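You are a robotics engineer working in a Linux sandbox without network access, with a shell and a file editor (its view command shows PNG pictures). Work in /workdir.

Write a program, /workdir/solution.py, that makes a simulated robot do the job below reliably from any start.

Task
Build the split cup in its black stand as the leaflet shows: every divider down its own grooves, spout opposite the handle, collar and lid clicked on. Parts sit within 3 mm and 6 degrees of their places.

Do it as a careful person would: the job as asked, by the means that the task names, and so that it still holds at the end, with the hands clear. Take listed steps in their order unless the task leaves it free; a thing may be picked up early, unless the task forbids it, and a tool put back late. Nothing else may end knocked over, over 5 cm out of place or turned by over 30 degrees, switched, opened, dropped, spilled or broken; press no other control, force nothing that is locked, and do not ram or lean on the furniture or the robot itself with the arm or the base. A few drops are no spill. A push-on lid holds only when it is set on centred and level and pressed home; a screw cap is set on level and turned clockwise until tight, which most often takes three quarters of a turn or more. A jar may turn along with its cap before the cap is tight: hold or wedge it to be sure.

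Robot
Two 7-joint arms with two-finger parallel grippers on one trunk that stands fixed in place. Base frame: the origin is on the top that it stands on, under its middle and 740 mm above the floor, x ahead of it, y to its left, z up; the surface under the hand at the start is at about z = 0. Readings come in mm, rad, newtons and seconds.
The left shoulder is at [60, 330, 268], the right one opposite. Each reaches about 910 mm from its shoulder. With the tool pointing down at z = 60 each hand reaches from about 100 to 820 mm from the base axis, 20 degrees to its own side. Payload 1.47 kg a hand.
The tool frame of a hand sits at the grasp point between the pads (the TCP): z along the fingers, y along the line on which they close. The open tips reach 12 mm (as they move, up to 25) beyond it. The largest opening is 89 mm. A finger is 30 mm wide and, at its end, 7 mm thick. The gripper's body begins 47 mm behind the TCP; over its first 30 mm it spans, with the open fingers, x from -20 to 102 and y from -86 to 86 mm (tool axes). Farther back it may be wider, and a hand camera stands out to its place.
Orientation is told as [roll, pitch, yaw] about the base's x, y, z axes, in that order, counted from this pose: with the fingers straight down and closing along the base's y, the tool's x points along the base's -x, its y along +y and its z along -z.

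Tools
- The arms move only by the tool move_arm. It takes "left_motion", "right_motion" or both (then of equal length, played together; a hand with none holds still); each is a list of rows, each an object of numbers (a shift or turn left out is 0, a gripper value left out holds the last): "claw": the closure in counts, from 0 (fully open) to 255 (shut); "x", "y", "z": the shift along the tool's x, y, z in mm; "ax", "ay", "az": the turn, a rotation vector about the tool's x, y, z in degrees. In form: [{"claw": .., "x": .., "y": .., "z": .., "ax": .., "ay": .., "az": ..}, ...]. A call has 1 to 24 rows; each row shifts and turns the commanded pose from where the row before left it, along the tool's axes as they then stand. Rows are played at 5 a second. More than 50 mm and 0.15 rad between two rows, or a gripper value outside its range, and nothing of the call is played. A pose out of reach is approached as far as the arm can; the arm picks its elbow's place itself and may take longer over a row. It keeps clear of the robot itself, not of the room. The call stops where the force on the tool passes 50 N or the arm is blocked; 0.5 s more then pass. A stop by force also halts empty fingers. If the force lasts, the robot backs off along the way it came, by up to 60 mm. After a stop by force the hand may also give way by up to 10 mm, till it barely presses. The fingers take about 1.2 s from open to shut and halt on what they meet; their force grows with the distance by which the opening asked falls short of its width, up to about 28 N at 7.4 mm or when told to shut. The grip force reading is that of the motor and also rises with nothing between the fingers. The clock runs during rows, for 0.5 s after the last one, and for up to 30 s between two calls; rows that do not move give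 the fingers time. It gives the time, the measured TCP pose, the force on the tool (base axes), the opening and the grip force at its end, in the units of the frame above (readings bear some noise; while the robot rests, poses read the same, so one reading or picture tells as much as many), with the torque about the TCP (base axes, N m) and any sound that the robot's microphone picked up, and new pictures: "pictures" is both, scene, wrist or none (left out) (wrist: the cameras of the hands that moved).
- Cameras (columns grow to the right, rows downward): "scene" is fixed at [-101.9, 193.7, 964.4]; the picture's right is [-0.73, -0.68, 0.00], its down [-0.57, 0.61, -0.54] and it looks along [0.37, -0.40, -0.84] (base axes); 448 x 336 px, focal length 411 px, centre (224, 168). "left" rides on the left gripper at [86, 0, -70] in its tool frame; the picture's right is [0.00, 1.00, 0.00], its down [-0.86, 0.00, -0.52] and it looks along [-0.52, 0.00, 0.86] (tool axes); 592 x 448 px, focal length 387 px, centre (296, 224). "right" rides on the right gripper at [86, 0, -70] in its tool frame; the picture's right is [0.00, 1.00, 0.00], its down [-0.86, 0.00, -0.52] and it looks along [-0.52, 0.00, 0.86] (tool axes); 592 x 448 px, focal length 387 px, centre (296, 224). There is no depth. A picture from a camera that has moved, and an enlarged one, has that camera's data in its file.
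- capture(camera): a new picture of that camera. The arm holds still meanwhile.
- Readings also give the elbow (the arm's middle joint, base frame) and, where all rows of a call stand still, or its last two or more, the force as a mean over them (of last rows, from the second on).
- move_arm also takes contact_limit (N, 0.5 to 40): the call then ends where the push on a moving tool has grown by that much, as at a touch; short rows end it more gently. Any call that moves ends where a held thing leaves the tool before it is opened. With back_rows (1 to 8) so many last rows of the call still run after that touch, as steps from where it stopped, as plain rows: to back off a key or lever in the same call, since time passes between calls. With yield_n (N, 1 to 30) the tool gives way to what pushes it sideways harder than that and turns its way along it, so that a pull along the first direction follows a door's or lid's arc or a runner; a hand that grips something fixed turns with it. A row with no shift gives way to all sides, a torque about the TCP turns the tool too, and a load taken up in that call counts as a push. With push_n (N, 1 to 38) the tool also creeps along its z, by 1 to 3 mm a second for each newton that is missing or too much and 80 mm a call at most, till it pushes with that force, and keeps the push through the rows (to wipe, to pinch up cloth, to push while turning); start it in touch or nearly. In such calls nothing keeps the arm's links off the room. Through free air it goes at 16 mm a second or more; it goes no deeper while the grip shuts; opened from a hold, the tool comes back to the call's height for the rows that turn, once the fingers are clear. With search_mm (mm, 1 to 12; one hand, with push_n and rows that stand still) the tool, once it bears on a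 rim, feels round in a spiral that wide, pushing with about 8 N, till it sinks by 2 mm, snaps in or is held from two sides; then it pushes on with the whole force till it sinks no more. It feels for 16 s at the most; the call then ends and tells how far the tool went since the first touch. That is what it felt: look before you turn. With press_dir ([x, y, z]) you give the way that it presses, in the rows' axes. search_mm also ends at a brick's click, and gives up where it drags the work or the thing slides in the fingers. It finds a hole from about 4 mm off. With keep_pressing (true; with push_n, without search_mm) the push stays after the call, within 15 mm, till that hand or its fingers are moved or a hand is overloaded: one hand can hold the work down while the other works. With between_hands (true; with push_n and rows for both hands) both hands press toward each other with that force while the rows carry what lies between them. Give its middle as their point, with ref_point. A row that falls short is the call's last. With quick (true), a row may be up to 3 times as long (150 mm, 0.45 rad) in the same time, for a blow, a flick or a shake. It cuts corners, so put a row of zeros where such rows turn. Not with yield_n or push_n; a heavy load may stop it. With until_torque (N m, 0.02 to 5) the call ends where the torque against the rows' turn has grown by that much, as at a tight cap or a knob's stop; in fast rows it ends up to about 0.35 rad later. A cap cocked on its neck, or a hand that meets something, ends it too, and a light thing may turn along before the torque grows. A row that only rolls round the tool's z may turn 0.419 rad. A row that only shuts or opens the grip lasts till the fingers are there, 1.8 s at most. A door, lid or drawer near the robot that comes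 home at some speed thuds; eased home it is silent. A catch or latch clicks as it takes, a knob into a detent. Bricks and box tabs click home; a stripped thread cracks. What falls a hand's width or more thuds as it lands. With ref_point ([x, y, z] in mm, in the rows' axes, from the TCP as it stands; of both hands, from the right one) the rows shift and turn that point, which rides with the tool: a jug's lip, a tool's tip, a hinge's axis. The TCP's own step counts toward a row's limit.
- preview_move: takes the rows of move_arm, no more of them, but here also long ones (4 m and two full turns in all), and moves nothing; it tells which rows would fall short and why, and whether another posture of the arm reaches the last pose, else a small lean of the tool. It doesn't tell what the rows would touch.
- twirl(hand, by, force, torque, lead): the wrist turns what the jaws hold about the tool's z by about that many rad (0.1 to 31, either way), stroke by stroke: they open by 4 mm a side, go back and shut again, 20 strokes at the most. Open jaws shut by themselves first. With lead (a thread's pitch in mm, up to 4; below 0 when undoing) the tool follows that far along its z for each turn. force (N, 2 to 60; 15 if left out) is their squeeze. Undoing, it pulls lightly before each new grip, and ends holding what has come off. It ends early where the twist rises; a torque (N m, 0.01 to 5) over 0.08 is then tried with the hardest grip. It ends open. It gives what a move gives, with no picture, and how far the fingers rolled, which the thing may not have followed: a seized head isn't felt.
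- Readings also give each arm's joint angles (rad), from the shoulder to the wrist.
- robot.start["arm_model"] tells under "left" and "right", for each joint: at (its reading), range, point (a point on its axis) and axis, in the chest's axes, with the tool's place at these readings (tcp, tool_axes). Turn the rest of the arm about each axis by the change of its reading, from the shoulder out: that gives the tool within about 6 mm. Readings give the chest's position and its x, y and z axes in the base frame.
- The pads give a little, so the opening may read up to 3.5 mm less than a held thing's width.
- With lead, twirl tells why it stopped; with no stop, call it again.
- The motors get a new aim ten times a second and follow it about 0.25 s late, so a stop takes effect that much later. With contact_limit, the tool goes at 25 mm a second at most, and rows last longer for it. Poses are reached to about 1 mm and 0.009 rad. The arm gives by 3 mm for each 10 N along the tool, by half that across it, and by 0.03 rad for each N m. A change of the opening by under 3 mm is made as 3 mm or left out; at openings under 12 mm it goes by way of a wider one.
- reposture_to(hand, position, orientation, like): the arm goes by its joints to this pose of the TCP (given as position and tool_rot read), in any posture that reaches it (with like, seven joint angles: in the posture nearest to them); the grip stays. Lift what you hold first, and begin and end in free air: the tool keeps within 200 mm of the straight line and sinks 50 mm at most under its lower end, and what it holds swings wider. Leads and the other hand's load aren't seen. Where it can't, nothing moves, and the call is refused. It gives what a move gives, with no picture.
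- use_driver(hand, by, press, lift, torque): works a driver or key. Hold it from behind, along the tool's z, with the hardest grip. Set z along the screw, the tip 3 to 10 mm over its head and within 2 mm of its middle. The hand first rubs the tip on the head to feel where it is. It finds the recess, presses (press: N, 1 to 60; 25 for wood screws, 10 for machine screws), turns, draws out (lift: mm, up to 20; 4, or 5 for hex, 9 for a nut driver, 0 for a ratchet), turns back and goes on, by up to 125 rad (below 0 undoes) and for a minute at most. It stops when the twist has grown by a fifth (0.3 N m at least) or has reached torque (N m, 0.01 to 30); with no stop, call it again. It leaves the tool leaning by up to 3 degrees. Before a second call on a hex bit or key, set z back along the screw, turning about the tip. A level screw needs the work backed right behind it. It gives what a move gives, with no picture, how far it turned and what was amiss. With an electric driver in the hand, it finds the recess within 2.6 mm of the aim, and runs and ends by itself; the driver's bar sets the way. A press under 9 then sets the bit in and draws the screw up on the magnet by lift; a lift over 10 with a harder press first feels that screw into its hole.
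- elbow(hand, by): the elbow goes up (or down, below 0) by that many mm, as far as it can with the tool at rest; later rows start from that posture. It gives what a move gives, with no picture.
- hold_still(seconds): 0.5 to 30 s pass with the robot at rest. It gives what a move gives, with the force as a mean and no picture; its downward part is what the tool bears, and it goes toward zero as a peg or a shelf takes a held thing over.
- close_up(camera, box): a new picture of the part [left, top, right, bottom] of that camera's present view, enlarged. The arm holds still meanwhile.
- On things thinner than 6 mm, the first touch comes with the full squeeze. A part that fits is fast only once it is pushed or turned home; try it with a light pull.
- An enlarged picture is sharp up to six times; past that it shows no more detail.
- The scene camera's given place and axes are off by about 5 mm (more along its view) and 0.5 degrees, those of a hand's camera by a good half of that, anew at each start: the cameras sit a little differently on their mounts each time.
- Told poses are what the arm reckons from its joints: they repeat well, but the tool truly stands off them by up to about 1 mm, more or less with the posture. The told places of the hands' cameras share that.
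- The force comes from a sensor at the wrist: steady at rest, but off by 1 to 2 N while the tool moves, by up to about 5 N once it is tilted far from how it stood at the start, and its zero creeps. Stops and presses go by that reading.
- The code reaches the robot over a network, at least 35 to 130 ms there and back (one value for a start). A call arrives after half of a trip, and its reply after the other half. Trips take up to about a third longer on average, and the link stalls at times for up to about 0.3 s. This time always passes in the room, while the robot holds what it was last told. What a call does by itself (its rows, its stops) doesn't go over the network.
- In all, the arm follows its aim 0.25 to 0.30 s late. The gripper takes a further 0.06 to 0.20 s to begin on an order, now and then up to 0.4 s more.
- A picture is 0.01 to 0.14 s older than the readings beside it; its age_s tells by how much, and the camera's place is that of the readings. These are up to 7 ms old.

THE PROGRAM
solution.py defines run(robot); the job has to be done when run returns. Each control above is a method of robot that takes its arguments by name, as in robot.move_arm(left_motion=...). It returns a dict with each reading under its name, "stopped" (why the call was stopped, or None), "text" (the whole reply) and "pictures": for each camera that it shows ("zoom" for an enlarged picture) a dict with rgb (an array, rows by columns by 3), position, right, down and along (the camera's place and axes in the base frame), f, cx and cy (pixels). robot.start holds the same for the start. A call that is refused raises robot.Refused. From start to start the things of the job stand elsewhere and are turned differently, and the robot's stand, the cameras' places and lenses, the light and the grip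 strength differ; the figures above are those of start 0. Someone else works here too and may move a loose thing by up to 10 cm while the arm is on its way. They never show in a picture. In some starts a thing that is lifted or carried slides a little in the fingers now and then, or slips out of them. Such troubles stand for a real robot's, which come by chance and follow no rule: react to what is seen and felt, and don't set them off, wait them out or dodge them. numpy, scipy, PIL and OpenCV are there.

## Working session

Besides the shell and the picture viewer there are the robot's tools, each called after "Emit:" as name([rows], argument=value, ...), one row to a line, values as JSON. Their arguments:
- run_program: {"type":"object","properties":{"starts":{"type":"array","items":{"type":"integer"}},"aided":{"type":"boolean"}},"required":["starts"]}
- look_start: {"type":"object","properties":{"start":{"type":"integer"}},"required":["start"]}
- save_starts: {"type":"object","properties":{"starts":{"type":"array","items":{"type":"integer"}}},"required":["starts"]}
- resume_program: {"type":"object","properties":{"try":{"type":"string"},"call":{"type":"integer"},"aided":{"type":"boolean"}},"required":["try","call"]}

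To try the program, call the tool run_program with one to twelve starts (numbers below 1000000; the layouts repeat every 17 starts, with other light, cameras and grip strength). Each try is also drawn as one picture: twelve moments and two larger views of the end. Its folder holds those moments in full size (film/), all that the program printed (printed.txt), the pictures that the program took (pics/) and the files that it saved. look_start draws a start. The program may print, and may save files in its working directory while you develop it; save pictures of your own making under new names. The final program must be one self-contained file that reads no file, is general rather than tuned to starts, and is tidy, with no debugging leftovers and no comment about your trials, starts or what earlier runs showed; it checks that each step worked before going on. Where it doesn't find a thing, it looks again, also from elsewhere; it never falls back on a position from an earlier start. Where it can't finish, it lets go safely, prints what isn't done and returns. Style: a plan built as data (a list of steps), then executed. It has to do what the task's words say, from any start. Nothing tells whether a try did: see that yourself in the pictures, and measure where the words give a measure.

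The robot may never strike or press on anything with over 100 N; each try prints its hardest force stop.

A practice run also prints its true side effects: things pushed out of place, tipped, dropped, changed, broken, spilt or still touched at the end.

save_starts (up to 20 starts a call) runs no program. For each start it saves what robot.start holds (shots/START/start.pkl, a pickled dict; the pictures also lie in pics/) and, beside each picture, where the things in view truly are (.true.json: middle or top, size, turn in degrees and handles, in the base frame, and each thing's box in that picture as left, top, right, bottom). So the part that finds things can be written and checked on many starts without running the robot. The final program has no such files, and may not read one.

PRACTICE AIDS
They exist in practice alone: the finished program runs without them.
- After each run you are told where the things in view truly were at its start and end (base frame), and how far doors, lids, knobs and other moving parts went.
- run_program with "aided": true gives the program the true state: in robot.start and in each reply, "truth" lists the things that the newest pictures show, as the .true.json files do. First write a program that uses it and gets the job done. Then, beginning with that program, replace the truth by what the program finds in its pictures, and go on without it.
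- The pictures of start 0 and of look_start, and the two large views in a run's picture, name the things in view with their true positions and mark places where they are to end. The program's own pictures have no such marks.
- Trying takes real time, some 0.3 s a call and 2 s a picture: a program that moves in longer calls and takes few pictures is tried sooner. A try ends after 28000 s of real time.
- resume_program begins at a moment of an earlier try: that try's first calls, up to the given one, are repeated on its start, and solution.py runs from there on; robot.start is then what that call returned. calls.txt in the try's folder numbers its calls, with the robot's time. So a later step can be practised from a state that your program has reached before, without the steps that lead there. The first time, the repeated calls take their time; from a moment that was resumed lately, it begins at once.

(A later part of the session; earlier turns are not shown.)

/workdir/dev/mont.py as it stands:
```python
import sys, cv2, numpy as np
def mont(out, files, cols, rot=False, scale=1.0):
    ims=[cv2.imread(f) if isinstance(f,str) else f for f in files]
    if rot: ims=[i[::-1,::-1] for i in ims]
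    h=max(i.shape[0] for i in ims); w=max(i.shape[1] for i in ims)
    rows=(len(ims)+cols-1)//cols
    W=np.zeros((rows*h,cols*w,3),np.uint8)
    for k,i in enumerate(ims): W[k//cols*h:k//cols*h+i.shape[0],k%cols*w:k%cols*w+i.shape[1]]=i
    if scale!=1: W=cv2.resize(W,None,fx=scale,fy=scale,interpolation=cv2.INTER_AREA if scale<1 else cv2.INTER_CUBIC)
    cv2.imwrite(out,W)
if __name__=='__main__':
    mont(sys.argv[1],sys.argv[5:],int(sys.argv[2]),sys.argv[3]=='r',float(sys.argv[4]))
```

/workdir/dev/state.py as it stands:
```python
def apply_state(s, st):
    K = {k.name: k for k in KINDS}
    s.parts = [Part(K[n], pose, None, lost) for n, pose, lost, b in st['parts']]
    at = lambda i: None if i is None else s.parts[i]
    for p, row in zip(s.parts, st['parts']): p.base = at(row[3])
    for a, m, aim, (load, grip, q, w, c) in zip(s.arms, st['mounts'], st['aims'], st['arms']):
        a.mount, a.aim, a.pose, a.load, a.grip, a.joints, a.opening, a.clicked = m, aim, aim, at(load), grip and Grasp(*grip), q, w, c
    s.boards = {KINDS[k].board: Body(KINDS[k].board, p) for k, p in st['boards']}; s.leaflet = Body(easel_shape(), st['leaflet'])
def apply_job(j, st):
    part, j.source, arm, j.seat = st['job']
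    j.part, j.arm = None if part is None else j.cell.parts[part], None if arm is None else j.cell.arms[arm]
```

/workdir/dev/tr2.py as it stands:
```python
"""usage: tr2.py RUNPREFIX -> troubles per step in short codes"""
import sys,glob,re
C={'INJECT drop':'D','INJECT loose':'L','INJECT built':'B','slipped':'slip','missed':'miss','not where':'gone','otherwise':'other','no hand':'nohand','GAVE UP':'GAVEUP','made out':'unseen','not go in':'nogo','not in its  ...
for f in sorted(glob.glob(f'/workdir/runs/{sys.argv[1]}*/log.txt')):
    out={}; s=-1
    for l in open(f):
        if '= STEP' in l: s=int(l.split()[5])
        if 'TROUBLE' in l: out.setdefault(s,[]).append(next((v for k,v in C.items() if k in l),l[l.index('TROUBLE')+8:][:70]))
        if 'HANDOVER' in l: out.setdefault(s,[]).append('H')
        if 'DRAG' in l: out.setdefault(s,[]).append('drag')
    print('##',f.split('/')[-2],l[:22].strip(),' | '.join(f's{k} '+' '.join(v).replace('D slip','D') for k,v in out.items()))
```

Emit:
run_program(starts=[204,205,206,207,211,212,213,215,216], aided=false)

```text
start 204: the program ran to its end; ended at 813 s after 480 calls; force stops 0; side effects: none; picture: runs/029_start204/film.png
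truly, at the start (base frame, mm): cup stand middle [394.0, -205.0, 11.0], turned -26.0 degrees; split cup middle [197.0, -288.0, 40.0], turned 101.0 degrees; cup divider middle [449.0, 164.0, 47.0], turned -90.0 degrees; cup divider middle [269.0, 36.0, 47.0], turned -90.0 degrees; cup divider middle [269.0, 164.0, 47.0], turned -90.0 degrees; cup divider middle [449.0, 36.0, 47.0], turned -90.0 degrees; cup divider middle [359.0, 36.0, 47.0], turned -90.0 degrees; cup divider middle [359.0, 164.0, 47.0], turned -90.0 degrees; cup handle middle [325.0, -453.0, 34.0], turned 157.0 degrees; spout comb middle [220.0, -453.0, 26.0], turned 4.0 degrees; spout collar middle [264.0, -692.0, 20.0], turned 156.0 degrees; cup lid middle [493.0, -634.0, 23.0], turned 32.0 degrees; parts board middle [335.0, -535.0, 11.0], turned -86.0 degrees; split cup leaflet middle [615.0, -217.0, 133.0], turned -93.0 degrees; parts board middle [358.0, 100.0, 14.0], turned -90.0 degrees
truly, at the end (base frame, mm): cup stand middle [394.0, -205.0, 11.0], turned -26.0 degrees; split cup middle [399.0, -206.0, 52.0], turned -1.0 degrees; cup divider middle [395.0, -211.0, 54.0], turned -1.0 degrees; cup divider middle [395.0, -199.0, 54.0], turned -1.0 degrees; cup divider middle [395.0, -186.0, 54.0], turned -1.0 degrees; cup divider middle [395.0, -224.0, 54.0], turned -1.0 degrees; cup divider middle [394.0, -236.0, 54.0], turned -1.0 degrees; cup divider middle [395.0, -173.0, 54.0], turned -1.0 degrees; cup handle middle [468.0, -206.0, 55.0], turned -1.0 degrees; spout comb middle [322.0, -204.0, 112.0], turned 179.0 degrees; spout collar middle [377.0, -204.0, 100.0], turned -1.0 degrees; cup lid middle [395.0, -205.0, 124.0], turned 92.0 degrees; parts board middle [335.0, -535.0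, 11.0], turned -86.0 degrees

start 205: the program ran to its end; ended at 850 s after 538 calls; force stops 0; side effects: none; picture: runs/029_start205/film.png
truly, at the start (base frame, mm): cup stand middle [365.0, -196.0, 11.0], turned 43.0 degrees; split cup middle [366.0, -429.0, 49.0], turned -96.0 degrees; cup divider middle [444.0, 164.0, 47.0], turned -91.0 degrees; cup divider middle [262.0, 38.0, 47.0], turned -91.0 degrees; cup divider middle [264.0, 166.0, 47.0], turned -91.0 degrees; cup divider middle [442.0, 36.0, 47.0], turned -91.0 degrees; cup divider middle [352.0, 37.0, 47.0], turned -91.0 degrees; cup divider middle [354.0, 165.0, 47.0], turned -91.0 degrees; cup handle middle [103.0, -204.0, 25.0], turned 55.0 degrees; spout collar middle [162.0, -582.0, 23.0], turned -116.0 degrees; cup lid middle [414.0, -638.0, 25.0], turned -55.0 degrees; split cup leaflet middle [617.0, -202.0, 133.0], turned -89.0 degrees; parts board middle [310.0, -525.0, 11.0], turned -92.0 degrees; parts board middle [352.0, 101.0, 14.0], turned -91.0 degrees
truly, at the end (base frame, mm): cup stand middle [365.0, -196.0, 11.0], turned 43.0 degrees; split cup middle [370.0, -197.0, 52.0], turned 0.0 degrees; cup divider middle [367.0, -202.0, 54.0], turned 1.0 degrees; cup divider middle [365.0, -189.0, 54.0], turned 1.0 degrees; cup divider middle [365.0, -177.0, 54.0], turned 1.0 degrees; cup divider middle [367.0, -215.0, 54.0], turned 0.0 degrees; cup divider middle [366.0, -165.0, 54.0], turned -179.0 degrees; cup divider middle [366.0, -227.0, 54.0], turned 0.0 degrees; cup handle middle [440.0, -195.0, 55.0], turned 0.0 degrees; spout comb middle [293.0, -196.0, 112.0], turned -180.0 degrees; spout collar middle [348.0, -196.0, 100.0], turned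 0.0 degrees; cup lid middle [366.0, -196.0, 124.0], turned 5.0 degrees; parts board middle [310.0, -525.0, 11.0], turned -92.0 degrees

start 206: the program ran to its end; ended at 853 s after 511 calls; force stops 0; side effects: none; picture: runs/029_start206/film.png
truly, at the start (base frame, mm): cup stand middle [375.0, -182.0, 11.0], turned -48.0 degrees; split cup middle [407.0, -422.0, 49.0], turned -51.0 degrees; cup divider middle [449.0, 164.0, 47.0], turned -90.0 degrees; cup divider middle [269.0, 36.0, 47.0], turned -90.0 degrees; cup divider middle [269.0, 164.0, 47.0], turned -90.0 degrees; cup divider middle [449.0, 36.0, 47.0], turned -90.0 degrees; cup divider middle [359.0, 36.0, 47.0], turned -90.0 degrees; cup divider middle [359.0, 164.0, 47.0], turned -90.0 degrees; spout comb middle [235.0, -410.0, 26.0], turned -13.0 degrees; spout collar middle [151.0, -601.0, 19.0], turned 43.0 degrees; cup lid middle [358.0, -660.0, 25.0], turned 72.0 degrees; split cup leaflet middle [620.0, -172.0, 133.0], turned -86.0 degrees; parts board middle [358.0, 100.0, 14.0], turned -90.0 degrees; parts board middle [322.0, -522.0, 11.0], turned -103.0 degrees
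truly, at the end (base frame, mm): cup stand middle [375.0, -182.0, 11.0], turned -48.0 degrees; split cup middle [380.0, -182.0, 52.0], turned 0.0 degrees; cup divider middle [376.0, -187.0, 54.0], turned 0.0 degrees; cup divider middle [375.0, -175.0, 54.0], turned 0.0 degrees; cup divider middle [376.0, -162.0, 54.0], turned -180.0 degrees; cup divider middle [376.0, -200.0, 54.0], turned 0.0 degrees; cup divider middle [375.0, -212.0, 54.0], turned 0.0 degrees; cup handle middle [450.0, -181.0, 55.0], turned 0.0 degrees; spout comb middle [303.0, -180.0, 112.0], turned 180.0 degrees; spout collar middle [358.0, -181.0, 100.0], turned 0.0 degrees; cup lid middle [376.0, -181.0, 124.0], turned 163.0 degrees; parts board middle [321.0, -522.0, 11.0], turned -103.0 degrees

start 207: the program ran to its end; ended at 908 s after 560 calls; force stops 0; side effects: none; picture: runs/029_start207/film.png
truly, at the start (base frame, mm): cup stand middle [383.0, -167.0, 11.0], turned -72.0 degrees; split cup middle [154.0, -120.0, 40.0], turned 121.0 degrees; cup divider middle [435.0, 270.0, 47.0], turned -87.0 degrees; cup divider middle [262.0, 133.0, 47.0], turned -87.0 degrees; cup divider middle [255.0, 260.0, 47.0], turned -87.0 degrees; cup divider middle [442.0, 142.0, 47.0], turned -87.0 degrees; cup divider middle [352.0, 137.0, 47.0], turned -87.0 degrees; cup divider middle [345.0, 265.0, 47.0], turned -87.0 degrees; cup handle middle [457.0, -461.0, 34.0], turned -136.0 degrees; spout comb middle [245.0, -370.0, 26.0], turned 0.0 degrees; spout collar middle [222.0, -571.0, 20.0], turned 81.0 degrees; cup lid middle [430.0, -600.0, 23.0], turned -132.0 degrees; split cup leaflet middle [629.0, -121.0, 133.0], turned -90.0 degrees; parts board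 middle [347.0, 201.0, 14.0], turned -87.0 degrees; parts board middle [355.0, -460.0, 11.0], turned -90.0 degrees
truly, at the end (base frame, mm): cup stand middle [383.0, -167.0, 11.0], turned -72.0 degrees; split cup middle [388.0, -168.0, 52.0], turned 0.0 degrees; cup divider middle [385.0, -173.0, 54.0], turned 0.0 degrees; cup divider middle [384.0, -160.0, 54.0], turned 0.0 degrees; cup divider middle [384.0, -186.0, 54.0], turned 0.0 degrees; cup divider middle [384.0, -148.0, 54.0], turned 0.0 degrees; cup divider middle [385.0, -135.0, 54.0], turned -180.0 degrees; cup divider middle [385.0, -198.0, 54.0], turned 0.0 degrees; cup handle middle [458.0, -166.0, 55.0], turned 0.0 degrees; spout comb middle [311.0, -166.0, 112.0], turned -180.0 degrees; spout collar middle [366.0, -167.0, 100.0], turned 0.0 degrees; cup lid middle [384.0, -167.0, 124.0], turned -41.0 degrees; parts board middle [355.0, -460.0, 11.0], turned -90.0 degrees

start 211: the program ran to its end; ended at 985 s after 576 calls; force stops 0; side effects: none; picture: runs/029_start211/film.png
truly, at the start (base frame, mm): cup stand middle [365.0, 143.0, 11.0], turned 178.0 degrees; split cup middle [437.0, -49.0, 49.0], turned -78.0 degrees; cup divider middle [426.0, 571.0, 47.0], turned -86.0 degrees; cup divider middle [254.0, 432.0, 47.0], turned -86.0 degrees; cup divider middle [246.0, 559.0, 47.0], turned -86.0 degrees; cup divider middle [434.0, 443.0, 47.0], turned -86.0 degrees; cup divider middle [344.0, 437.0, 47.0], turned -86.0 degrees; cup divider middle [336.0, 565.0, 47.0], turned -86.0 degrees; cup handle middle [562.0, -239.0, 25.0], turned 66.0 degrees; spout collar middle [132.0, 121.0, 15.0], turned 97.0 degrees; cup lid middle [279.0, -123.0, 25.0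], turned -86.0 degrees; parts board middle [339.0, 501.0, 14.0], turned -86.0 degrees; split cup leaflet middle [612.0, 202.0, 133.0], turned -90.0 degrees; parts board middle [358.0, -120.0, 11.0], turned -90.0 degrees
truly, at the end (base frame, mm): cup stand middle [365.0, 143.0, 11.0], turned 178.0 degrees; split cup middle [370.0, 142.0, 52.0], turned 0.0 degrees; cup divider middle [366.0, 138.0, 54.0], turned -180.0 degrees; cup divider middle [366.0, 150.0, 54.0], turned -180.0 degrees; cup divider middle [366.0, 163.0, 54.0], turned -180.0 degrees; cup divider middle [367.0, 125.0, 54.0], turned -180.0 degrees; cup divider middle [367.0, 112.0, 54.0], turned -180.0 degrees; cup handle middle [439.0, 144.0, 55.0], turned 0.0 degrees; spout comb middle [293.0, 145.0, 112.0], turned -1.0 degrees; spout collar middle [348.0, 144.0, 100.0], turned -1.0 degrees; cup lid middle [366.0, 144.0, 124.0], turned -56.0 degrees; parts board middle [339.0, 501.0, 14.0], turned -86.0 degrees

start 212: the program ran to its end; ended at 727 s after 459 calls; force stops 0; side effects: none; picture: runs/029_start212/film.png
truly, at the start (base frame, mm): cup stand middle [373.0, -177.0, 11.0], turned -41.0 degrees; split cup middle [375.0, -395.0, 49.0], turned -135.0 degrees; cup divider middle [427.0, 156.0, 47.0], turned -93.0 degrees; cup divider middle [241.0, 38.0, 47.0], turned -93.0 degrees; cup divider middle [248.0, 166.0, 47.0], turned -93.0 degrees; cup divider middle [420.0, 28.0, 47.0], turned -93.0 degrees; cup divider middle [330.0, 33.0, 47.0], turned -93.0 degrees; cup divider middle [338.0, 161.0, 47.0], turned -93.0 degrees; cup handle middle [180.0, -411.0, 25.0], turned -96.0 degrees; spout comb middle [248.0, -430.0, 26.0], turned 0.0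 degrees; spout collar middle [294.0, -616.0, 24.0], turned 16.0 degrees; cup lid middle [595.0, -520.0, 16.0], turned -111.0 degrees; split cup leaflet middle [618.0, -168.0, 133.0], turned -87.0 degrees; parts board middle [358.0, -520.0, 11.0], turned -90.0 degrees; parts board middle [333.0, 97.0, 14.0], turned -93.0 degrees
truly, at the end (base frame, mm): cup stand middle [373.0, -177.0, 11.0], turned -41.0 degrees; split cup middle [378.0, -178.0, 52.0], turned 0.0 degrees; cup divider middle [374.0, -183.0, 54.0], turned 0.0 degrees; cup divider middle [374.0, -171.0, 54.0], turned 0.0 degrees; cup divider middle [374.0, -196.0, 54.0], turned 0.0 degrees; cup divider middle [374.0, -158.0, 54.0], turned 0.0 degrees; cup divider middle [373.0, -146.0, 54.0], turned 180.0 degrees; cup divider middle [374.0, -208.0, 54.0], turned 0.0 degrees; cup handle middle [448.0, -177.0, 55.0], turned 0.0 degrees; spout comb middle [301.0, -177.0, 112.0], turned -180.0 degrees; spout collar middle [356.0, -177.0, 100.0], turned 0.0 degrees; cup lid middle [374.0, -177.0, 124.0], turned 13.0 degrees; parts board middle [358.0, -520.0, 11.0], turned -90.0 degrees

start 213: the program ran to its end; ended at 844 s after 529 calls; force stops 0; side effects: none; picture: runs/029_start213/film.png
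truly, at the start (base frame, mm): cup stand middle [379.0, 133.0, 11.0], turned -153.0 degrees; split cup middle [419.0, -84.0, 49.0], turned -85.0 degrees; cup divider middle [449.0, 564.0, 47.0], turned -90.0 degrees; cup divider middle [269.0, 436.0, 47.0], turned -90.0 degrees; cup divider middle [269.0, 564.0, 47.0], turned -90.0 degrees; cup divider middle [449.0, 436.0, 47.0], turned -90.0 degrees; cup divider middle [359.0, 436.0, 47.0], turned -90.0 degrees; cup divider middle [359.0, 564.0, 47.0], turned -90.0 degrees; cup handle middle [348.0, 258.0, 25.0], turned -178.0 degrees; spout comb middle [233.0, -42.0, 26.0], turned -7.0 degrees; spout collar middle [135.0, 110.0, 15.0], turned -1.0 degrees; split cup leaflet middle [603.0, 190.0, 133.0], turned -90.0 degrees; parts board middle [332.0, -144.0, 11.0], turned -97.0 degrees; parts board middle [358.0, 500.0, 14.0], turned -90.0 degrees; second window handle middle [779.0, -144.0, 537.0], turned to 0.0 degrees (shut 0.0, open 90.0)
truly, at the end (base frame, mm): cup stand middle [379.0, 133.0, 11.0], turned -153.0 degrees; split cup middle [384.0, 132.0, 52.0], turned 0.0 degrees; cup divider middle [379.0, 127.0, 54.0], turned 180.0 degrees; cup divider middle [380.0, 152.0, 54.0], turned 180.0 degrees; cup divider middle [380.0, 115.0, 54.0], turned 180.0 degrees; cup divider middle [380.0, 165.0, 54.0], turned 0.0 degrees; cup handle middle [453.0, 133.0, 55.0], turned 0.0 degrees; spout comb middle [307.0, 135.0, 112.0], turned -1.0 degrees; spout collar middle [362.0, 134.0, 100.0], turned -1.0 degrees; cup lid middle [380.0, 134.0, 124.0], turned 102.0 degrees; parts board middle [358.0, 500.0, 14.0], turned -90.0 degrees
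truly, parts that move: second window handle turns from 0 (shut) to 90 (open) degrees: 0 at the start, 0 to 0 on the way, 0 at the end

start 215: the program ran to its end; ended at 1008 s after 684 calls; force stops 0; side effects: none; picture: runs/029_start215/film.png
truly, at the start (base frame, mm): cup stand middle [358.0, -179.0, 11.0], turned 81.0 degrees; split cup middle [348.0, -410.0, 46.0], turned 39.0 degrees; cup divider middle [449.0, 164.0, 47.0], turned -90.0 degrees; cup divider middle [269.0, 36.0, 47.0], turned -90.0 degrees; cup divider middle [269.0, 164.0, 47.0], turned -90.0 degrees; cup divider middle [449.0, 36.0, 47.0], turned -90.0 degrees; cup divider middle [359.0, 36.0, 47.0], turned -90.0 degrees; cup divider middle [359.0, 164.0, 47.0], turned -90.0 degrees; spout collar middle [220.0, -676.0, 22.0], turned -139.0 degrees; cup lid middle [422.0, -639.0, 25.0], turned 97.0 degrees; parts board middle [361.0, -568.0, 11.0], turned -86.0 degrees; parts board middle [358.0, 100.0, 14.0], turned -90.0 degrees; split cup leaflet middle [620.0, -201.0, 133.0], turned -93.0 degrees
truly, at the end (base frame, mm): cup stand middle [358.0, -179.0, 11.0], turned 81.0 degrees; split cup middle [363.0, -180.0, 52.0], turned -1.0 degrees; cup divider middle [359.0, -159.0, 54.0], turned -1.0 degrees; cup divider middle [359.0, -147.0, 54.0], turned -1.0 degrees; cup handle middle [433.0, -179.0, 55.0], turned -1.0 degrees; spout comb middle [287.0, -178.0, 112.0], turned 180.0 degrees; spout collar middle [342.0, -178.0, 100.0], turned 0.0 degrees; cup lid middle [359.0, -178.0, 124.0], turned 157.0 degrees; parts board middle [361.0, -568.0, 11.0], turned -86.0 degrees

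start 216: the program ran to its end; ended at 778 s after 492 calls; force stops 0; side effects: none; picture: runs/029_start216/film.png
truly, at the start (base frame, mm): cup stand middle [360.0, -168.0, 11.0], turned 121.0 degrees; split cup middle [408.0, -367.0, 46.0], turned 61.0 degrees; cup divider middle [442.0, 170.0, 47.0], turned -88.0 degrees; cup divider middle [266.0, 37.0, 47.0], turned -88.0 degrees; cup divider middle [262.0, 165.0, 47.0], turned -88.0 degrees; cup divider middle [446.0, 42.0, 47.0], turned -88.0 degrees; cup divider middle [356.0, 40.0, 47.0], turned -88.0 degrees; cup divider middle [352.0, 168.0, 47.0], turned -88.0 degrees; cup handle middle [408.0, -723.0, 25.0], turned 122.0 degrees; spout comb middle [248.0, -430.0, 26.0], turned 0.0 degrees; spout collar middle [252.0, -620.0, 24.0], turned 107.0 degrees; cup lid middle [450.0, -553.0, 25.0], turned -134.0 degrees; split cup leaflet middle [627.0, -178.0, 133.0], turned -89.0 degrees; parts board middle [353.0, 104.0, 14.0], turned -88.0 degrees; parts board middle [358.0, -520.0, 11.0], turned -90.0 degrees
truly, at the end (base frame, mm): cup stand middle [360.0, -168.0, 11.0], turned 121.0 degrees; split cup middle [365.0, -169.0, 52.0], turned 0.0 degrees; cup divider middle [361.0, -173.0, 54.0], turned 0.0 degrees; cup divider middle [360.0, -161.0, 54.0], turned 0.0 degrees; cup divider middle [361.0, -149.0, 54.0], turned 0.0 degrees; cup divider middle [360.0, -186.0, 54.0], turned 0.0 degrees; cup divider middle [362.0, -199.0, 54.0], turned 0.0 degrees; cup divider middle [361.0, -136.0, 54.0], turned 0.0 degrees; cup handle middle [434.0, -168.0, 55.0], turned 0.0 degrees; spout comb middle [288.0, -167.0, 112.0], turned 180.0 degrees; spout collar middle [343.0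, -167.0, 100.0], turned 0.0 degrees; cup lid middle [361.0, -167.0, 124.0], turned -74.0 degrees; parts board middle [358.0, -520.0, 11.0], turned -90.0 degrees
```

```bash
cd /workdir && python3 dev/tr2.py 029; cat runs/029*/printed.txt | head
```

```text
## 029_start204 [480 812s 906r] END s0 unseen unseen unseen
## 029_start205 [538 850s 937r] END s1 other H other | s2 other H other | s3 H other | s4 other other | s5 other other | s6 other other other other | s7 other other | s8 gone
## 029_start206 [511 853s 927r] END s3 other H other | s4 other other | s5 other other other H other | s7 drag nohand
## 029_start207 [560 907s 973r] END s1 other H other | s3 other H other | s4 other other | s5 other other | s6 slip H H other H
## 029_start211 [576 985s 1034r] END s0 gone | s2 other other other other other H other | s4 other other other other other other | s7 slip
## 029_start212 [459 726s 815r] END s6 other other
## 029_start213 [529 844s 927r] END s0 gone | s1 H other | s3 other other | s5 slip other H other | s6 other other
## 029_start215 [684 1008s 1000r] END s4 other H other | s5 notfound notfound | s6 other H other
## 029_start216 [492 778s 865r] END s2 other other | s4 other H other | s9 slip H
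```

View /workdir/runs/029_start215/film.png

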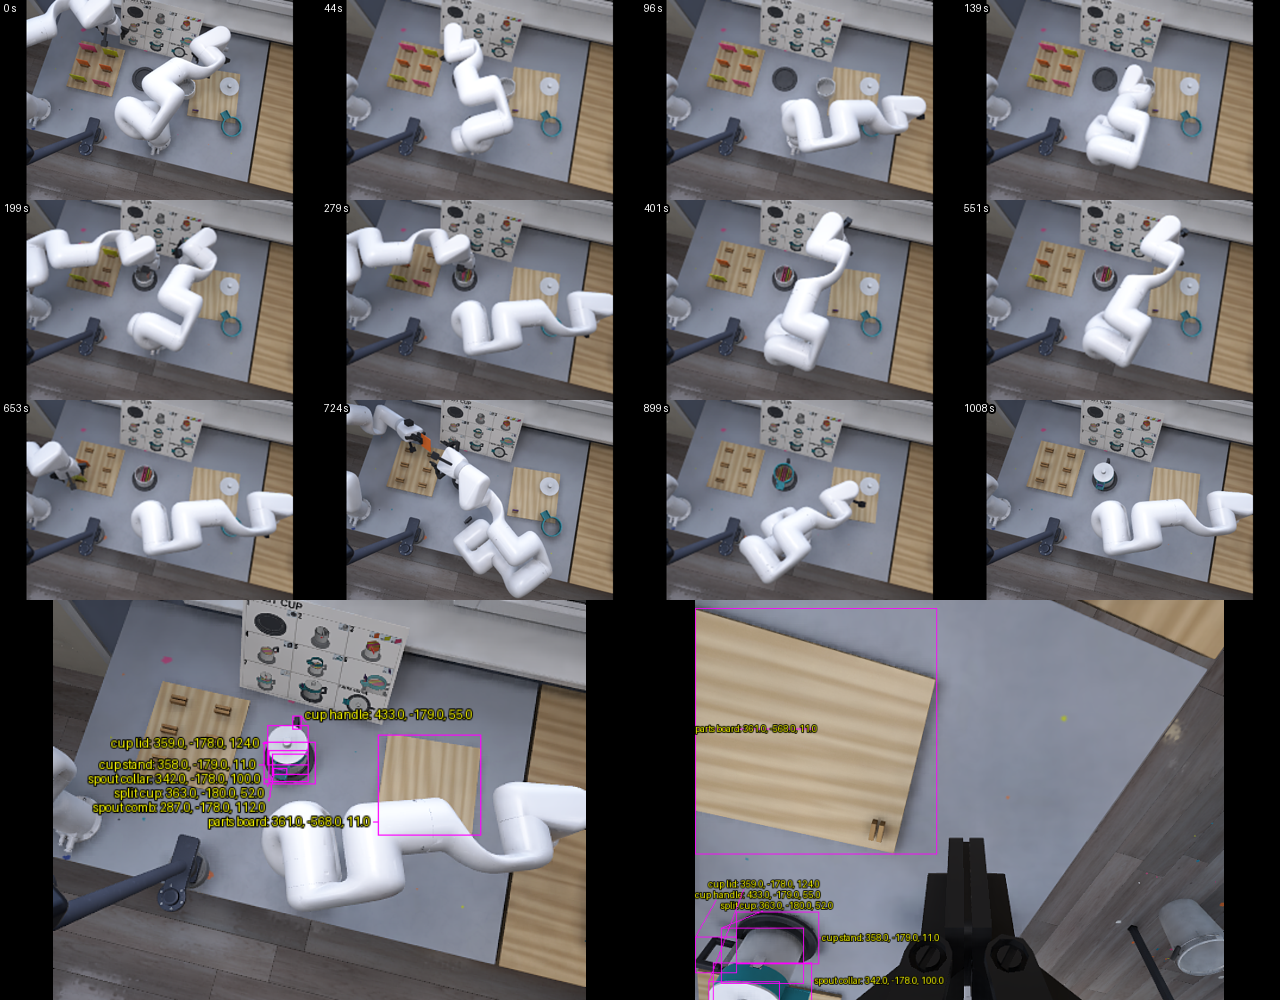

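```bash
cd /workdir && grep -E "recognise|sight|GRASP|HANDOVER|TROUBLE|STEP|board" runs/029_start215/log.txt | cut -c1-210 | head -90
```

```text
[25 44s 57r] recognise stand [ 353. -180.   16.] -> [ 358.3 -178.3   -1.6] yaw 0.0 z[ 0. -0.  1.] score 0.82 319 d002_rec_stand.pkl
[27 53s 91r] recognise cup [ 341. -409.   45.] -> [ 345.  -415.9    5.2] yaw 38.7 z[-0.01  0.13  0.99] score 0.87 649 d003_rec_cup.pkl
[31 64s 101r] recognise pink divider [446. 162.  42.] -> [446.8 163.    9.3] yaw 90.2 z[0.03 0.01 1.  ] score 0.99 108 d004_rec_pink_divider.pkl
[31 64s 101r] board [357.   98.7   0. ] yaw 0.2 z[0. 0. 1.]
[33 66s 104r] recognise pink divider [267.  28.  42.] -> [266.3  35.3   9.4] yaw 90.2 z[0.03 0.   1.  ] score 0.98 105 d005_rec_pink_divider.pkl
[33 66s 104r] board [356.1  99.6   0. ] yaw 0.2 z[0. 0. 1.]
[35 70s 109r] recognise yellow divider [451.  39.  42.] -> [444.4  36.8   2.8] yaw 89.5 z[ 0.05 -0.02  1.  ] score 0.83 63 d006_rec_yellow_divider.pkl
[35 70s 109r] board [355.  101.7   0. ] yaw -0.5 z[0. 0. 1.]
[37 72s 113r] recognise yellow divider [273. 162.  42.] -> [265.1 162.5   7.9] yaw 89.9 z[0.03 0.   1.  ] score 0.46 44 d007_rec_yellow_divider.pkl
[39 77s 125r] recognise orange divider [448.  36.  42.] -> [447.8  26.8  82.1] yaw 89.9 z[-0.02 -0.   -1.  ] score 0.4 18 d008_rec_orange_divider.pkl
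[41 80s 129r] recognise orange divider [449. 170.  42.] -> [448.6 150.2  84.1] yaw 90.6 z[ 0.   -0.02 -1.  ] score 0.69 24 d009_rec_orange_divider.pkl
[45 84s 134r] recognise orange divider [360.  39.  42.] -> [356.7  35.1   9.3] yaw 90.2 z[0.03 0.   1.  ] score 0.98 81 d010_rec_orange_divider.pkl
[45 84s 134r] board [356.5  99.1   0. ] yaw 0.2 z[0. 0. 1.]
[47 87s 138r] recognise orange divider [267.  32.  42.] -> [266.9  21.9   9. ] yaw 90.2 z[0.03 0.01 1.  ] score 0.38 16 d011_rec_orange_divider.pkl
[49 90s 142r] recognise orange divider [363. 167.  42.] -> [356.  161.9   8.8] yaw 90.1 z[0.03 0.01 1.  ] score 0.97 79 d012_rec_orange_divider.pkl
[49 90s 143r] board [356.2  97.9   0. ] yaw 0.1 z[0. 0. 1.]
[53 96s 154r] recognise collar [ 221. -676.   19.] -> [ 208.8 -687.     4.2] yaw -139.3 z[-0.09 -0.04  0.99] score 0.89 337 d013_rec_collar.pkl
[55 100s 160r] recognise lid [ 425. -639.   20.] -> [ 422.2 -638.5    6.3] yaw 0.0 z[-0.  0.  1.] score 0.88 144 d014_rec_lid.pkl
[57 103s 166r] recognise comb [ 247. -484.   22.] -> [ 245.4 -485.8    8.4] yaw -176.0 z[0. 0. 1.] score 0.96 29 d015_rec_comb.pkl
[57 103s 166r] board [ 361.5 -567.9    0. ] yaw 4.0 z[0. 0. 1.]
[62 117s 190r] recognise handle [ 131. -254.   30.] -> [ 135.6 -254.6    0.8] yaw -35.3 z[0. 0. 1.] score 0.87 115 d016_rec_handle.pkl
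[62 117s 190r] =========== STEP 0 cup attempt 0
[62 117s 191r] GRASP cup right 0 width 6 cost 0 [ 315.2 -370.3   79.8] yaw 38.7 z[ 0.01 -0.13 -0.99]
[67 127s 197r] sight cup [ 0.06 -0.09 -0.06 -0.04 -0.08  0.02] [0.88] d017_sight_cup.pkl
[71 133s 202r] sight cup [-0.36  0.27  0.11  0.21  0.04  0.13] [0.88 0.9 ] d018_sight_cup.pkl
[94 164s 238r] =========== STEP 1 orange divider attempt 0
[94 164s 240r] GRASP orange divider left 1 width 3 cost 0 [359.2  35.5  95.2] yaw -89.8 z[-0.03 -0.   -1.  ]
[99 176s 248r] sight orange divider [-0.35 -0.46 -0.2  -0.12  0.08 -0.02] [1.] d022_sight_orange_divider.pkl
[102 180s 251r] sight orange divider [ 0.61  0.05  0.39  0.07 -0.11  0.01] [1. 1.] d023_sight_orange_divider.pkl
[125 211s 290r] =========== STEP 2 yellow divider attempt 0
[125 211s 294r] GRASP yellow divider left 1 width 3 cost 0 [449.1  35.5  88.7] yaw -90.5 z[-0.05  0.02 -1.  ]
[129 220s 301r] sight yellow divider [ 0.05 -0.04  1.5  -0.11 -0.15 -0.14] [0.82] d027_sight_yellow_divider.pkl
[132 223s 304r] sight yellow divider [-1.5  -2.64  0.79 -1.43  1.22  0.81] [0.79 0.95] d028_sight_yellow_divider.pkl
[154 253s 342r] =========== STEP 3 pink divider attempt 0
[154 253s 344r] GRASP pink divider left 1 width 3 cost 0 [449.2 163.5  95.2] yaw -89.8 z[-0.03 -0.01 -1.  ]
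[158 263s 350r] sight pink divider [-0.32 -0.3  -0.09  0.   -0.03 -0.12] [1.] d032_sight_pink_divider.pkl
[161 267s 352r] sight pink divider [ 0.35 -0.19  0.37  0.01  0.02  0.06] [1. 1.] d033_sight_pink_divider.pkl
[186 299s 393r] =========== STEP 4 pink divider attempt 0
[186 299s 394r] GRASP pink divider left 1 width 3 cost 0 [268.9  35.7  95.3] yaw -89.8 z[-0.03 -0.   -1.  ]
[190 309s 400r] sight pink divider [-0.46 -0.02  0.06  0.03 -0.04 -0.11] [0.99] d037_sight_pink_divider.pkl
[193 313s 403r] sight pink divider [  0.94  -0.28  74.38 179.9    0.21  -0.21] [0.91 0.97] d038_sight_pink_divider.pkl
[193 313s 403r] TROUBLE Trouble('the pink divider lies otherwise than it seemed') <- fetch pick sight
[194 313s 404r] =========== STEP 4 pink divider attempt 1
[194 313s 405r] GRASP pink divider left 14 width 3 cost 0 [269.2  36.1  94.7] yaw -89.8 z[-0.03 -0.01 -1.  ]
[197 318s 409r] sight pink divider [-0.08 -0.77  0.69 -0.02  0.05  0.03] [0.89] d039_sight_pink_divider.pkl
[200 322s 412r] sight pink divider [ 0.03  0.77  0.02 -0.13 -0.02  0.02] [0.87 0.97] d040_sight_pink_divider.pkl
[205 330s 418r] HANDOVER left 0 [421.7  37.8 269.8] yaw -66.2 z[-0.45 -0.78  0.42] [378.  -38.1 310.5] yaw 113.8 z[ 0.45  0.79 -0.42]
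[214 341s 432r] sight pink divider [ -0.01   2.95  73.08 179.8   -1.01  -0.36] [0.96] d041_sight_pink_divider.pkl
[214 341s 432r] TROUBLE Trouble('the pink divider lies otherwise than it seemed') <- pass_on hand_over pick sight
[215 341s 432r] =========== STEP 4 pink divider attempt 2
[234 370s 476r] =========== STEP 5 yellow divider attempt 0
[261 409s 502r] recognise yellow divider [273. 161.  42.] -> [265.5 161.9   8.9] yaw 90.1 z[0.03 0.01 1.  ] score 0.49 49 d046_rec_yellow_divider.pkl
[266 419s 508r] recognise yellow divider [362. -95.   6.] -> [347.9 -81.9   9.1] yaw 45.0 z[ 0.01 -0.01  1.  ] score 0.0 -72 d047_rec_yellow_divider.pkl
[301 467s 540r] recognise yellow divider [268. 174.  42.] -> [265.8 162.    8.9] yaw 90.1 z[0.03 0.01 1.  ] score 0.38 36 d049_rec_yellow_divider.pkl
[301 467s 540r] TROUBLE Trouble('the yellow divider cannot be found') <- loose_part locate
[302 467s 540r] =========== STEP 5 yellow divider attempt 1
[328 501s 562r] recognise yellow divider [272. 160.  42.] -> [265.1 161.3   9. ] yaw 89.9 z[0.03 0.01 1.  ] score 0.52 53 d051_rec_yellow_divider.pkl
[333 511s 568r] recognise yellow divider [ 364. -100.    6.] -> [ 348.  -115.    -0.5] yaw 102.5 z[-0.01  0.02  1.  ] score 0.0 -49 d052_rec_yellow_divider.pkl
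[368 556s 597r] recognise yellow divider [269. 174.  42.] -> [265.2 162.1   8. ] yaw 90.0 z[0.03 0.01 1.  ] score 0.42 39 d054_rec_yellow_divider.pkl
[368 556s 597r] TROUBLE Trouble('the yellow divider cannot be found') <- loose_part locate
[369 556s 598r] =========== STEP 5 yellow divider attempt 2
[395 591s 619r] recognise yellow divider [273. 160.  42.] -> [265.1 162.5   8.2] yaw 90.1 z[0.03 0.01 1.  ] score 0.51 52 d056_rec_yellow_divider.pkl
[400 600s 625r] recognise yellow divider [ 368. -101.    6.] -> [350.8 -90.6  -0.2] yaw 40.5 z[ 0.03 -0.03  1.  ] score 0.0 -61 d057_rec_yellow_divider.pkl
[435 648s 654r] recognise yellow divider [271. 167.  42.] -> [265.  162.2   8.6] yaw 90.2 z[0.03 0.01 1.  ] score 0.98 93 d059_rec_yellow_divider.pkl
[435 648s 654r] board [355.2  98.5   0. ] yaw 0.2 z[0. 0. 1.]
[435 648s 656r] GRASP yellow divider left 1 width 3 cost 0 [267.9 162.9  94.5] yaw -89.8 z[-0.03 -0.01 -1.  ]
[437 653s 659r] sight yellow divider [ 1.49 -0.84 -1.93  0.13 -0.11 -0.27] [0.93] d060_sight_yellow_divider.pkl
[440 657s 661r] sight yellow divider [-0.05 -0.13 -0.14 -0.15 -0.13  0.14] [0.93 0.96] d061_sight_yellow_divider.pkl
[462 686s 695r] =========== STEP 6 orange divider attempt 0
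[462 686s 698r] GRASP orange divider left 1 width 3 cost 0 [358.5 162.6  94.7] yaw -89.9 z[-0.03 -0.01 -1.  ]
[467 698s 704r] sight orange divider [  0.57   0.06  75.16 179.91   0.08   0.11] [0.92] d065_sight_orange_divider.pkl
[467 698s 704r] TROUBLE Trouble('the orange divider lies otherwise than it seemed') <- fetch pick sight
[468 698s 705r] =========== STEP 6 orange divider attempt 1
[468 698s 706r] GRASP orange divider left 14 width 3 cost 0 [358.4 163.2  94.9] yaw -89.8 z[-0.03 -0.01 -1.  ]
[470 700s 708r] sight orange divider [ 0.14 -0.13  0.24 -1.76 -1.14 -0.66] [0.88] d066_sight_orange_divider.pkl
[473 704s 710r] sight orange divider [-0.22  0.58 -0.51  1.76  1.11  0.57] [0.9  0.95] d067_sight_orange_divider.pkl
[478 712s 716r] HANDOVER left 0 [421.9  37.8 269.7] yaw -173.8 z[-0.45 -0.78  0.42] [378.  -38.1 310.4] yaw 6.0 z[ 0.45  0.79 -0.42]
[487 724s 729r] sight orange divider [  -1.05    1.55   73.2  -179.66    1.29    0.56] [0.96] d068_sight_orange_divider.pkl
[487 724s 729r] TROUBLE Trouble('the orange divider lies otherwise than it seemed') <- pass_on hand_over pick sight
[488 724s 729r] =========== STEP 6 orange divider attempt 2
[508 755s 767r] =========== STEP 7 handle attempt 0
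[508 755s 769r] GRASP handle left 77 width 46 cost 35 [ 142.  -245.5   66.4] yaw 54.7 z[-0.33 -0.47 -0.82]
[514 767s 776r] sight handle [ 1.38 -0.07  0.12  0.02  0.15 -0.12] [0.96] d072_sight_handle.pkl
[519 773s 779r] sight handle [ 0.17  0.29 -0.06 -0.08 -0.13  0.05] [0.96 0.99] d073_sight_handle.pkl
[542 803s 811r] =========== STEP 8 collar attempt 0
[542 803s 813r] GRASP collar right 15 width 7.3 cost 0 [ 157.  -684.6   36.7] yaw -94.2 z[ 0.09  0.04 -0.99]
[547 815s 819r] sight collar [-0.55 -0.45 -0.12 -0.13  0.23  0.01] [0.87] d077_sight_collar.pkl
[551 823s 823r] sight collar [ 0.3  -0.13  0.45  0.02 -0.04 -0.06] [0.87 0.93] d078_sight_collar.pkl
[585 872s 877r] =========== STEP 9 comb attempt 0
[585 872s 878r] GRASP comb right 1 width 3 cost 0 [ 245.5 -485.7   54.8] yaw -86.0 z[-0. -0. -1.]
```

```bash
cd /workdir && cat dev/common.py dev/show.py dev/pairs.py; ls runs/029_start215 | head -40
```

```text
import os
os.environ['OMP_NUM_THREADS']=os.environ['OPENBLAS_NUM_THREADS']='1'
import pickle,glob,sys,json,time
for f in sorted(glob.glob('/workdir/src/*.py')): exec(compile(open(f).read(),f,'exec'))
sys.path.insert(0,'/workdir/dev')
from mont import mont
np.set_printoptions(precision=2,suppress=True,linewidth=200)
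R='/workdir/runs/'
def tool(read,side): return frame(Rotation.from_euler('xyz',read[side+'_tool_rot']).as_matrix()@np.diag([-1.,1,-1]),read[side+'_position'])
def draw(view,bodies,up=1):
    im=cv2.resize(view.rgb[:,:,::-1].astype(np.uint8),None,fx=up,fy=up,interpolation=cv2.INTER_CUBIC)
    for b in bodies:
        t=Trace(b,view,bodies,.6)
        if len(t.points):
            g,tr=t.match(.3); ok=(tr>.05)&(np.abs(g)<max(.35*t.scale,.9))
            for p,o in zip((t.pixels+.5)*up-.5,ok): cv2.circle(im,tuple(int(round(v*16)) for v in p),16,(0,200,0) if o else (0,0,255),-1,cv2.LINE_AA,4)
    return im
KIND={k.name:k for k in KINDS}
def unpack(d):
    bl=[Body(hand_shape(*n[1]) if n[0]=='hand' and n[1]!=89 else easel_shape() if n[0]=='hand' else getattr(KIND[n[0]],n[1]),p) for n,p in d['blockers']]
    return View(d,d['pose'],bl,d['slack'])
def load(f):
    d=pickle.load(open(f,'rb')); d['views']=[unpack(v) for v in d['views']]; return d
class Fake:
    """kinematic stand-in for the robot"""
    class Refused(Exception): pass
    def __init__(s,n): s.start=pickle.load(open(f'/workdir/shots/{n}/start.pkl','rb'))
exec(open('/workdir/dev/state.py').read())
def restore(run,step):
    n,_,k=str(step).partition('_'); st=pickle.load(open(f'{R}{run}/state{int(n):02d}{_}{k}.pkl','rb'))
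    f=Fake(0); f.start=st['start']; s=Handler(f)
    st.setdefault('arms',[(None,None,a.chain.solve(aim)[0][0],88,False) for a,aim in zip(s.arms,st['aims'])]); st.setdefault('job',(None,)*4)
    apply_state(s,st); j=Job(s,PLAN[st['step']]); apply_job(j,st)
    j.base=next(p for p in s.parts if p.kind is j.step.base); j.part=j.part or next((p for p in s.parts if p.kind is j.step.kind and not p.base),None)
    return j
def P(pose): return f'{pose[:3, 3].round(1)} yaw {heading(pose[:3, 0]):.1f} z{pose[:3, 2]}'
def why(cell,stance,other,skip=()):
    radii, foot = Stance.RADII, Stance.FOOT
    links, lr = stance.balls[foot:], radii[foot:]; sk=stance.skin
    g=dict(arms=(cdist(other.balls, links) - radii[:, None] - lr - ARM_MARGIN).min(), mast=(cdist(MAST, links) - MAST_RADIUS - lr).min(),
      hand_other=(cdist(sk,other.balls)-radii).min(), hand_mast=(cdist(sk,MAST)-MAST_RADIUS).min(), hand_own=(cdist(sk,stance.balls[:foot])-radii[:foot]).min())
    for n,t in [('room',cell.room),('leaflet',cell.leaflet),('ohand',other.bodies[0])]+[('holder%d'%i,h) for i,h in enumerate(cell.boards.values())]+[(p.kind.name,p) for p in cell.parts if not p.lost and p is not stance.load]:
        if t not in skip: g[n]=min([(gaps_to(t,links)-lr).min()]+[gap_between(b,t) for b in stance.bodies])
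    k=min(g,key=g.get); return round(float(g[k]),1),k
def why_route(cell,arm,goal):
    stance=arm.stance(); other=arm.other.stance(); print('now',why(cell,stance,other),arm.joints)
    (final,),(ok,)=arm.chain.solve(goal); print('goal',ok,why(cell,arm.stance(final),other))
    print('exits',[len(list(cell.exits(arm,*e))) for e in ((arm.aim,arm.joints),(goal,final))]); t=time.time(); r=cell.route(arm,goal)
    print(r and (P(r[0]),len(r[1]),arm.chain.forward(np.array(r[1]))[0][-1,:3,3]),round(time.time()-t,1))
"""usage: show.py RUN dump-numbers... -> /tmp/a.png"""
exec(open('/workdir/dev/common.py').read())
run=glob.glob(R+sys.argv[1]+'*')[0] if not os.path.isdir(R+sys.argv[1]) else R+sys.argv[1]; ims=[]
raw='raw' in sys.argv
for n in [a for a in sys.argv[2:] if a.isdigit()]:
    d=load(glob.glob(f'{run}/d{int(n):03d}_*')[0])
    bodies=[Body(KIND[k].shape,p) for k,p in zip(d['kinds'],d['poses'])] if 'kinds' in d else [Body(KIND[d['kind']].shape,d['pose'])] if 'kind' in d else []
    ims+=[draw(v,[] if raw else bodies) for v in d['views']]
mont('/tmp/a.png',ims,2 if len(ims) in(1,2,4) else 3 if len(ims) in (3,5,6,9) else 4,True,scale=1 if len(ims)<=2 else .8 if len(ims)<=6 else .6)
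"""usage: pairs.py RUNPREFIX -> unusual fits and numbers of probes"""
import sys,re,glob,numpy as np
np.set_printoptions(precision=1,suppress=True)
for f in sorted(glob.glob(f'/workdir/runs/{sys.argv[1]}*/log.txt')):
    step=-1; probes={}; pushes={}; out=[]
    for l in open(f):
        if 'STEP' in l: step=int(l.split()[5])
        if "'pace': 1.5" in l: probes[step]=probes.get(step,0)+1
        if ' push ' in l: pushes[step]=re.search(r"push_n': (\d+)",l).group(1)
        v=[np.array(x.split(),float) for x in re.findall(r'\[([-\d. ]+)\]',l)]
        if '] pair' in l and (np.abs(v[0]).max()>2.5 or np.abs(v[2]).max()>2.5 or min(v[1].min(),v[3].min())<.6): out.append(f'   s{step} {l.split()[4][:16]} {v[0]} {(v[1]*100).round()} {v[2]} {(v[3]*100).round()}')
        if '] sight' in l and (np.abs(v[0]).max()>3.5 or v[1].min()<.72): out.append(f'   s{step} {l.split()[-1][:18]} {v[0]} {(v[1]*100).round()}')
    print(f.split('/')[-2],'probes',{k:v for k,v in probes.items() if v>1},'push',pushes); print('\n'.join(out)) if out else 0
calls.txt
d001_wide.pkl
d002_rec_stand.pkl
d003_rec_cup.pkl
d004_rec_pink_divider.pkl
d005_rec_pink_divider.pkl
d006_rec_yellow_divider.pkl
d007_rec_yellow_divider.pkl
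d008_rec_orange_divider.pkl
d009_rec_orange_divider.pkl
d010_rec_orange_divider.pkl
d011_rec_orange_divider.pkl
d012_rec_orange_divider.pkl
d013_rec_collar.pkl
d014_rec_lid.pkl
d015_rec_comb.pkl
d016_rec_handle.pkl
d017_sight_cup.pkl
d018_sight_cup.pkl
d019_pair_cup.pkl
d020_pair_cup.pkl
d021_pair_cup.pkl
d022_sight_orange_divider.pkl
d023_sight_orange_divider.pkl
d024_pair_orange_divider.pkl
d025_pair_orange_divider.pkl
d026_pair_orange_divider.pkl
d027_sight_yellow_divider.pkl
d028_sight_yellow_divider.pkl
d029_pair_yellow_divider.pkl
d030_pair_yellow_divider.pkl
d031_pair_yellow_divider.pkl
d032_sight_pink_divider.pkl
d033_sight_pink_divider.pkl
d034_pair_pink_divider.pkl
d035_pair_pink_divider.pkl
d036_pair_pink_divider.pkl
d037_sight_pink_divider.pkl
d038_sight_pink_divider.pkl
d039_sight_pink_divider.pkl
```

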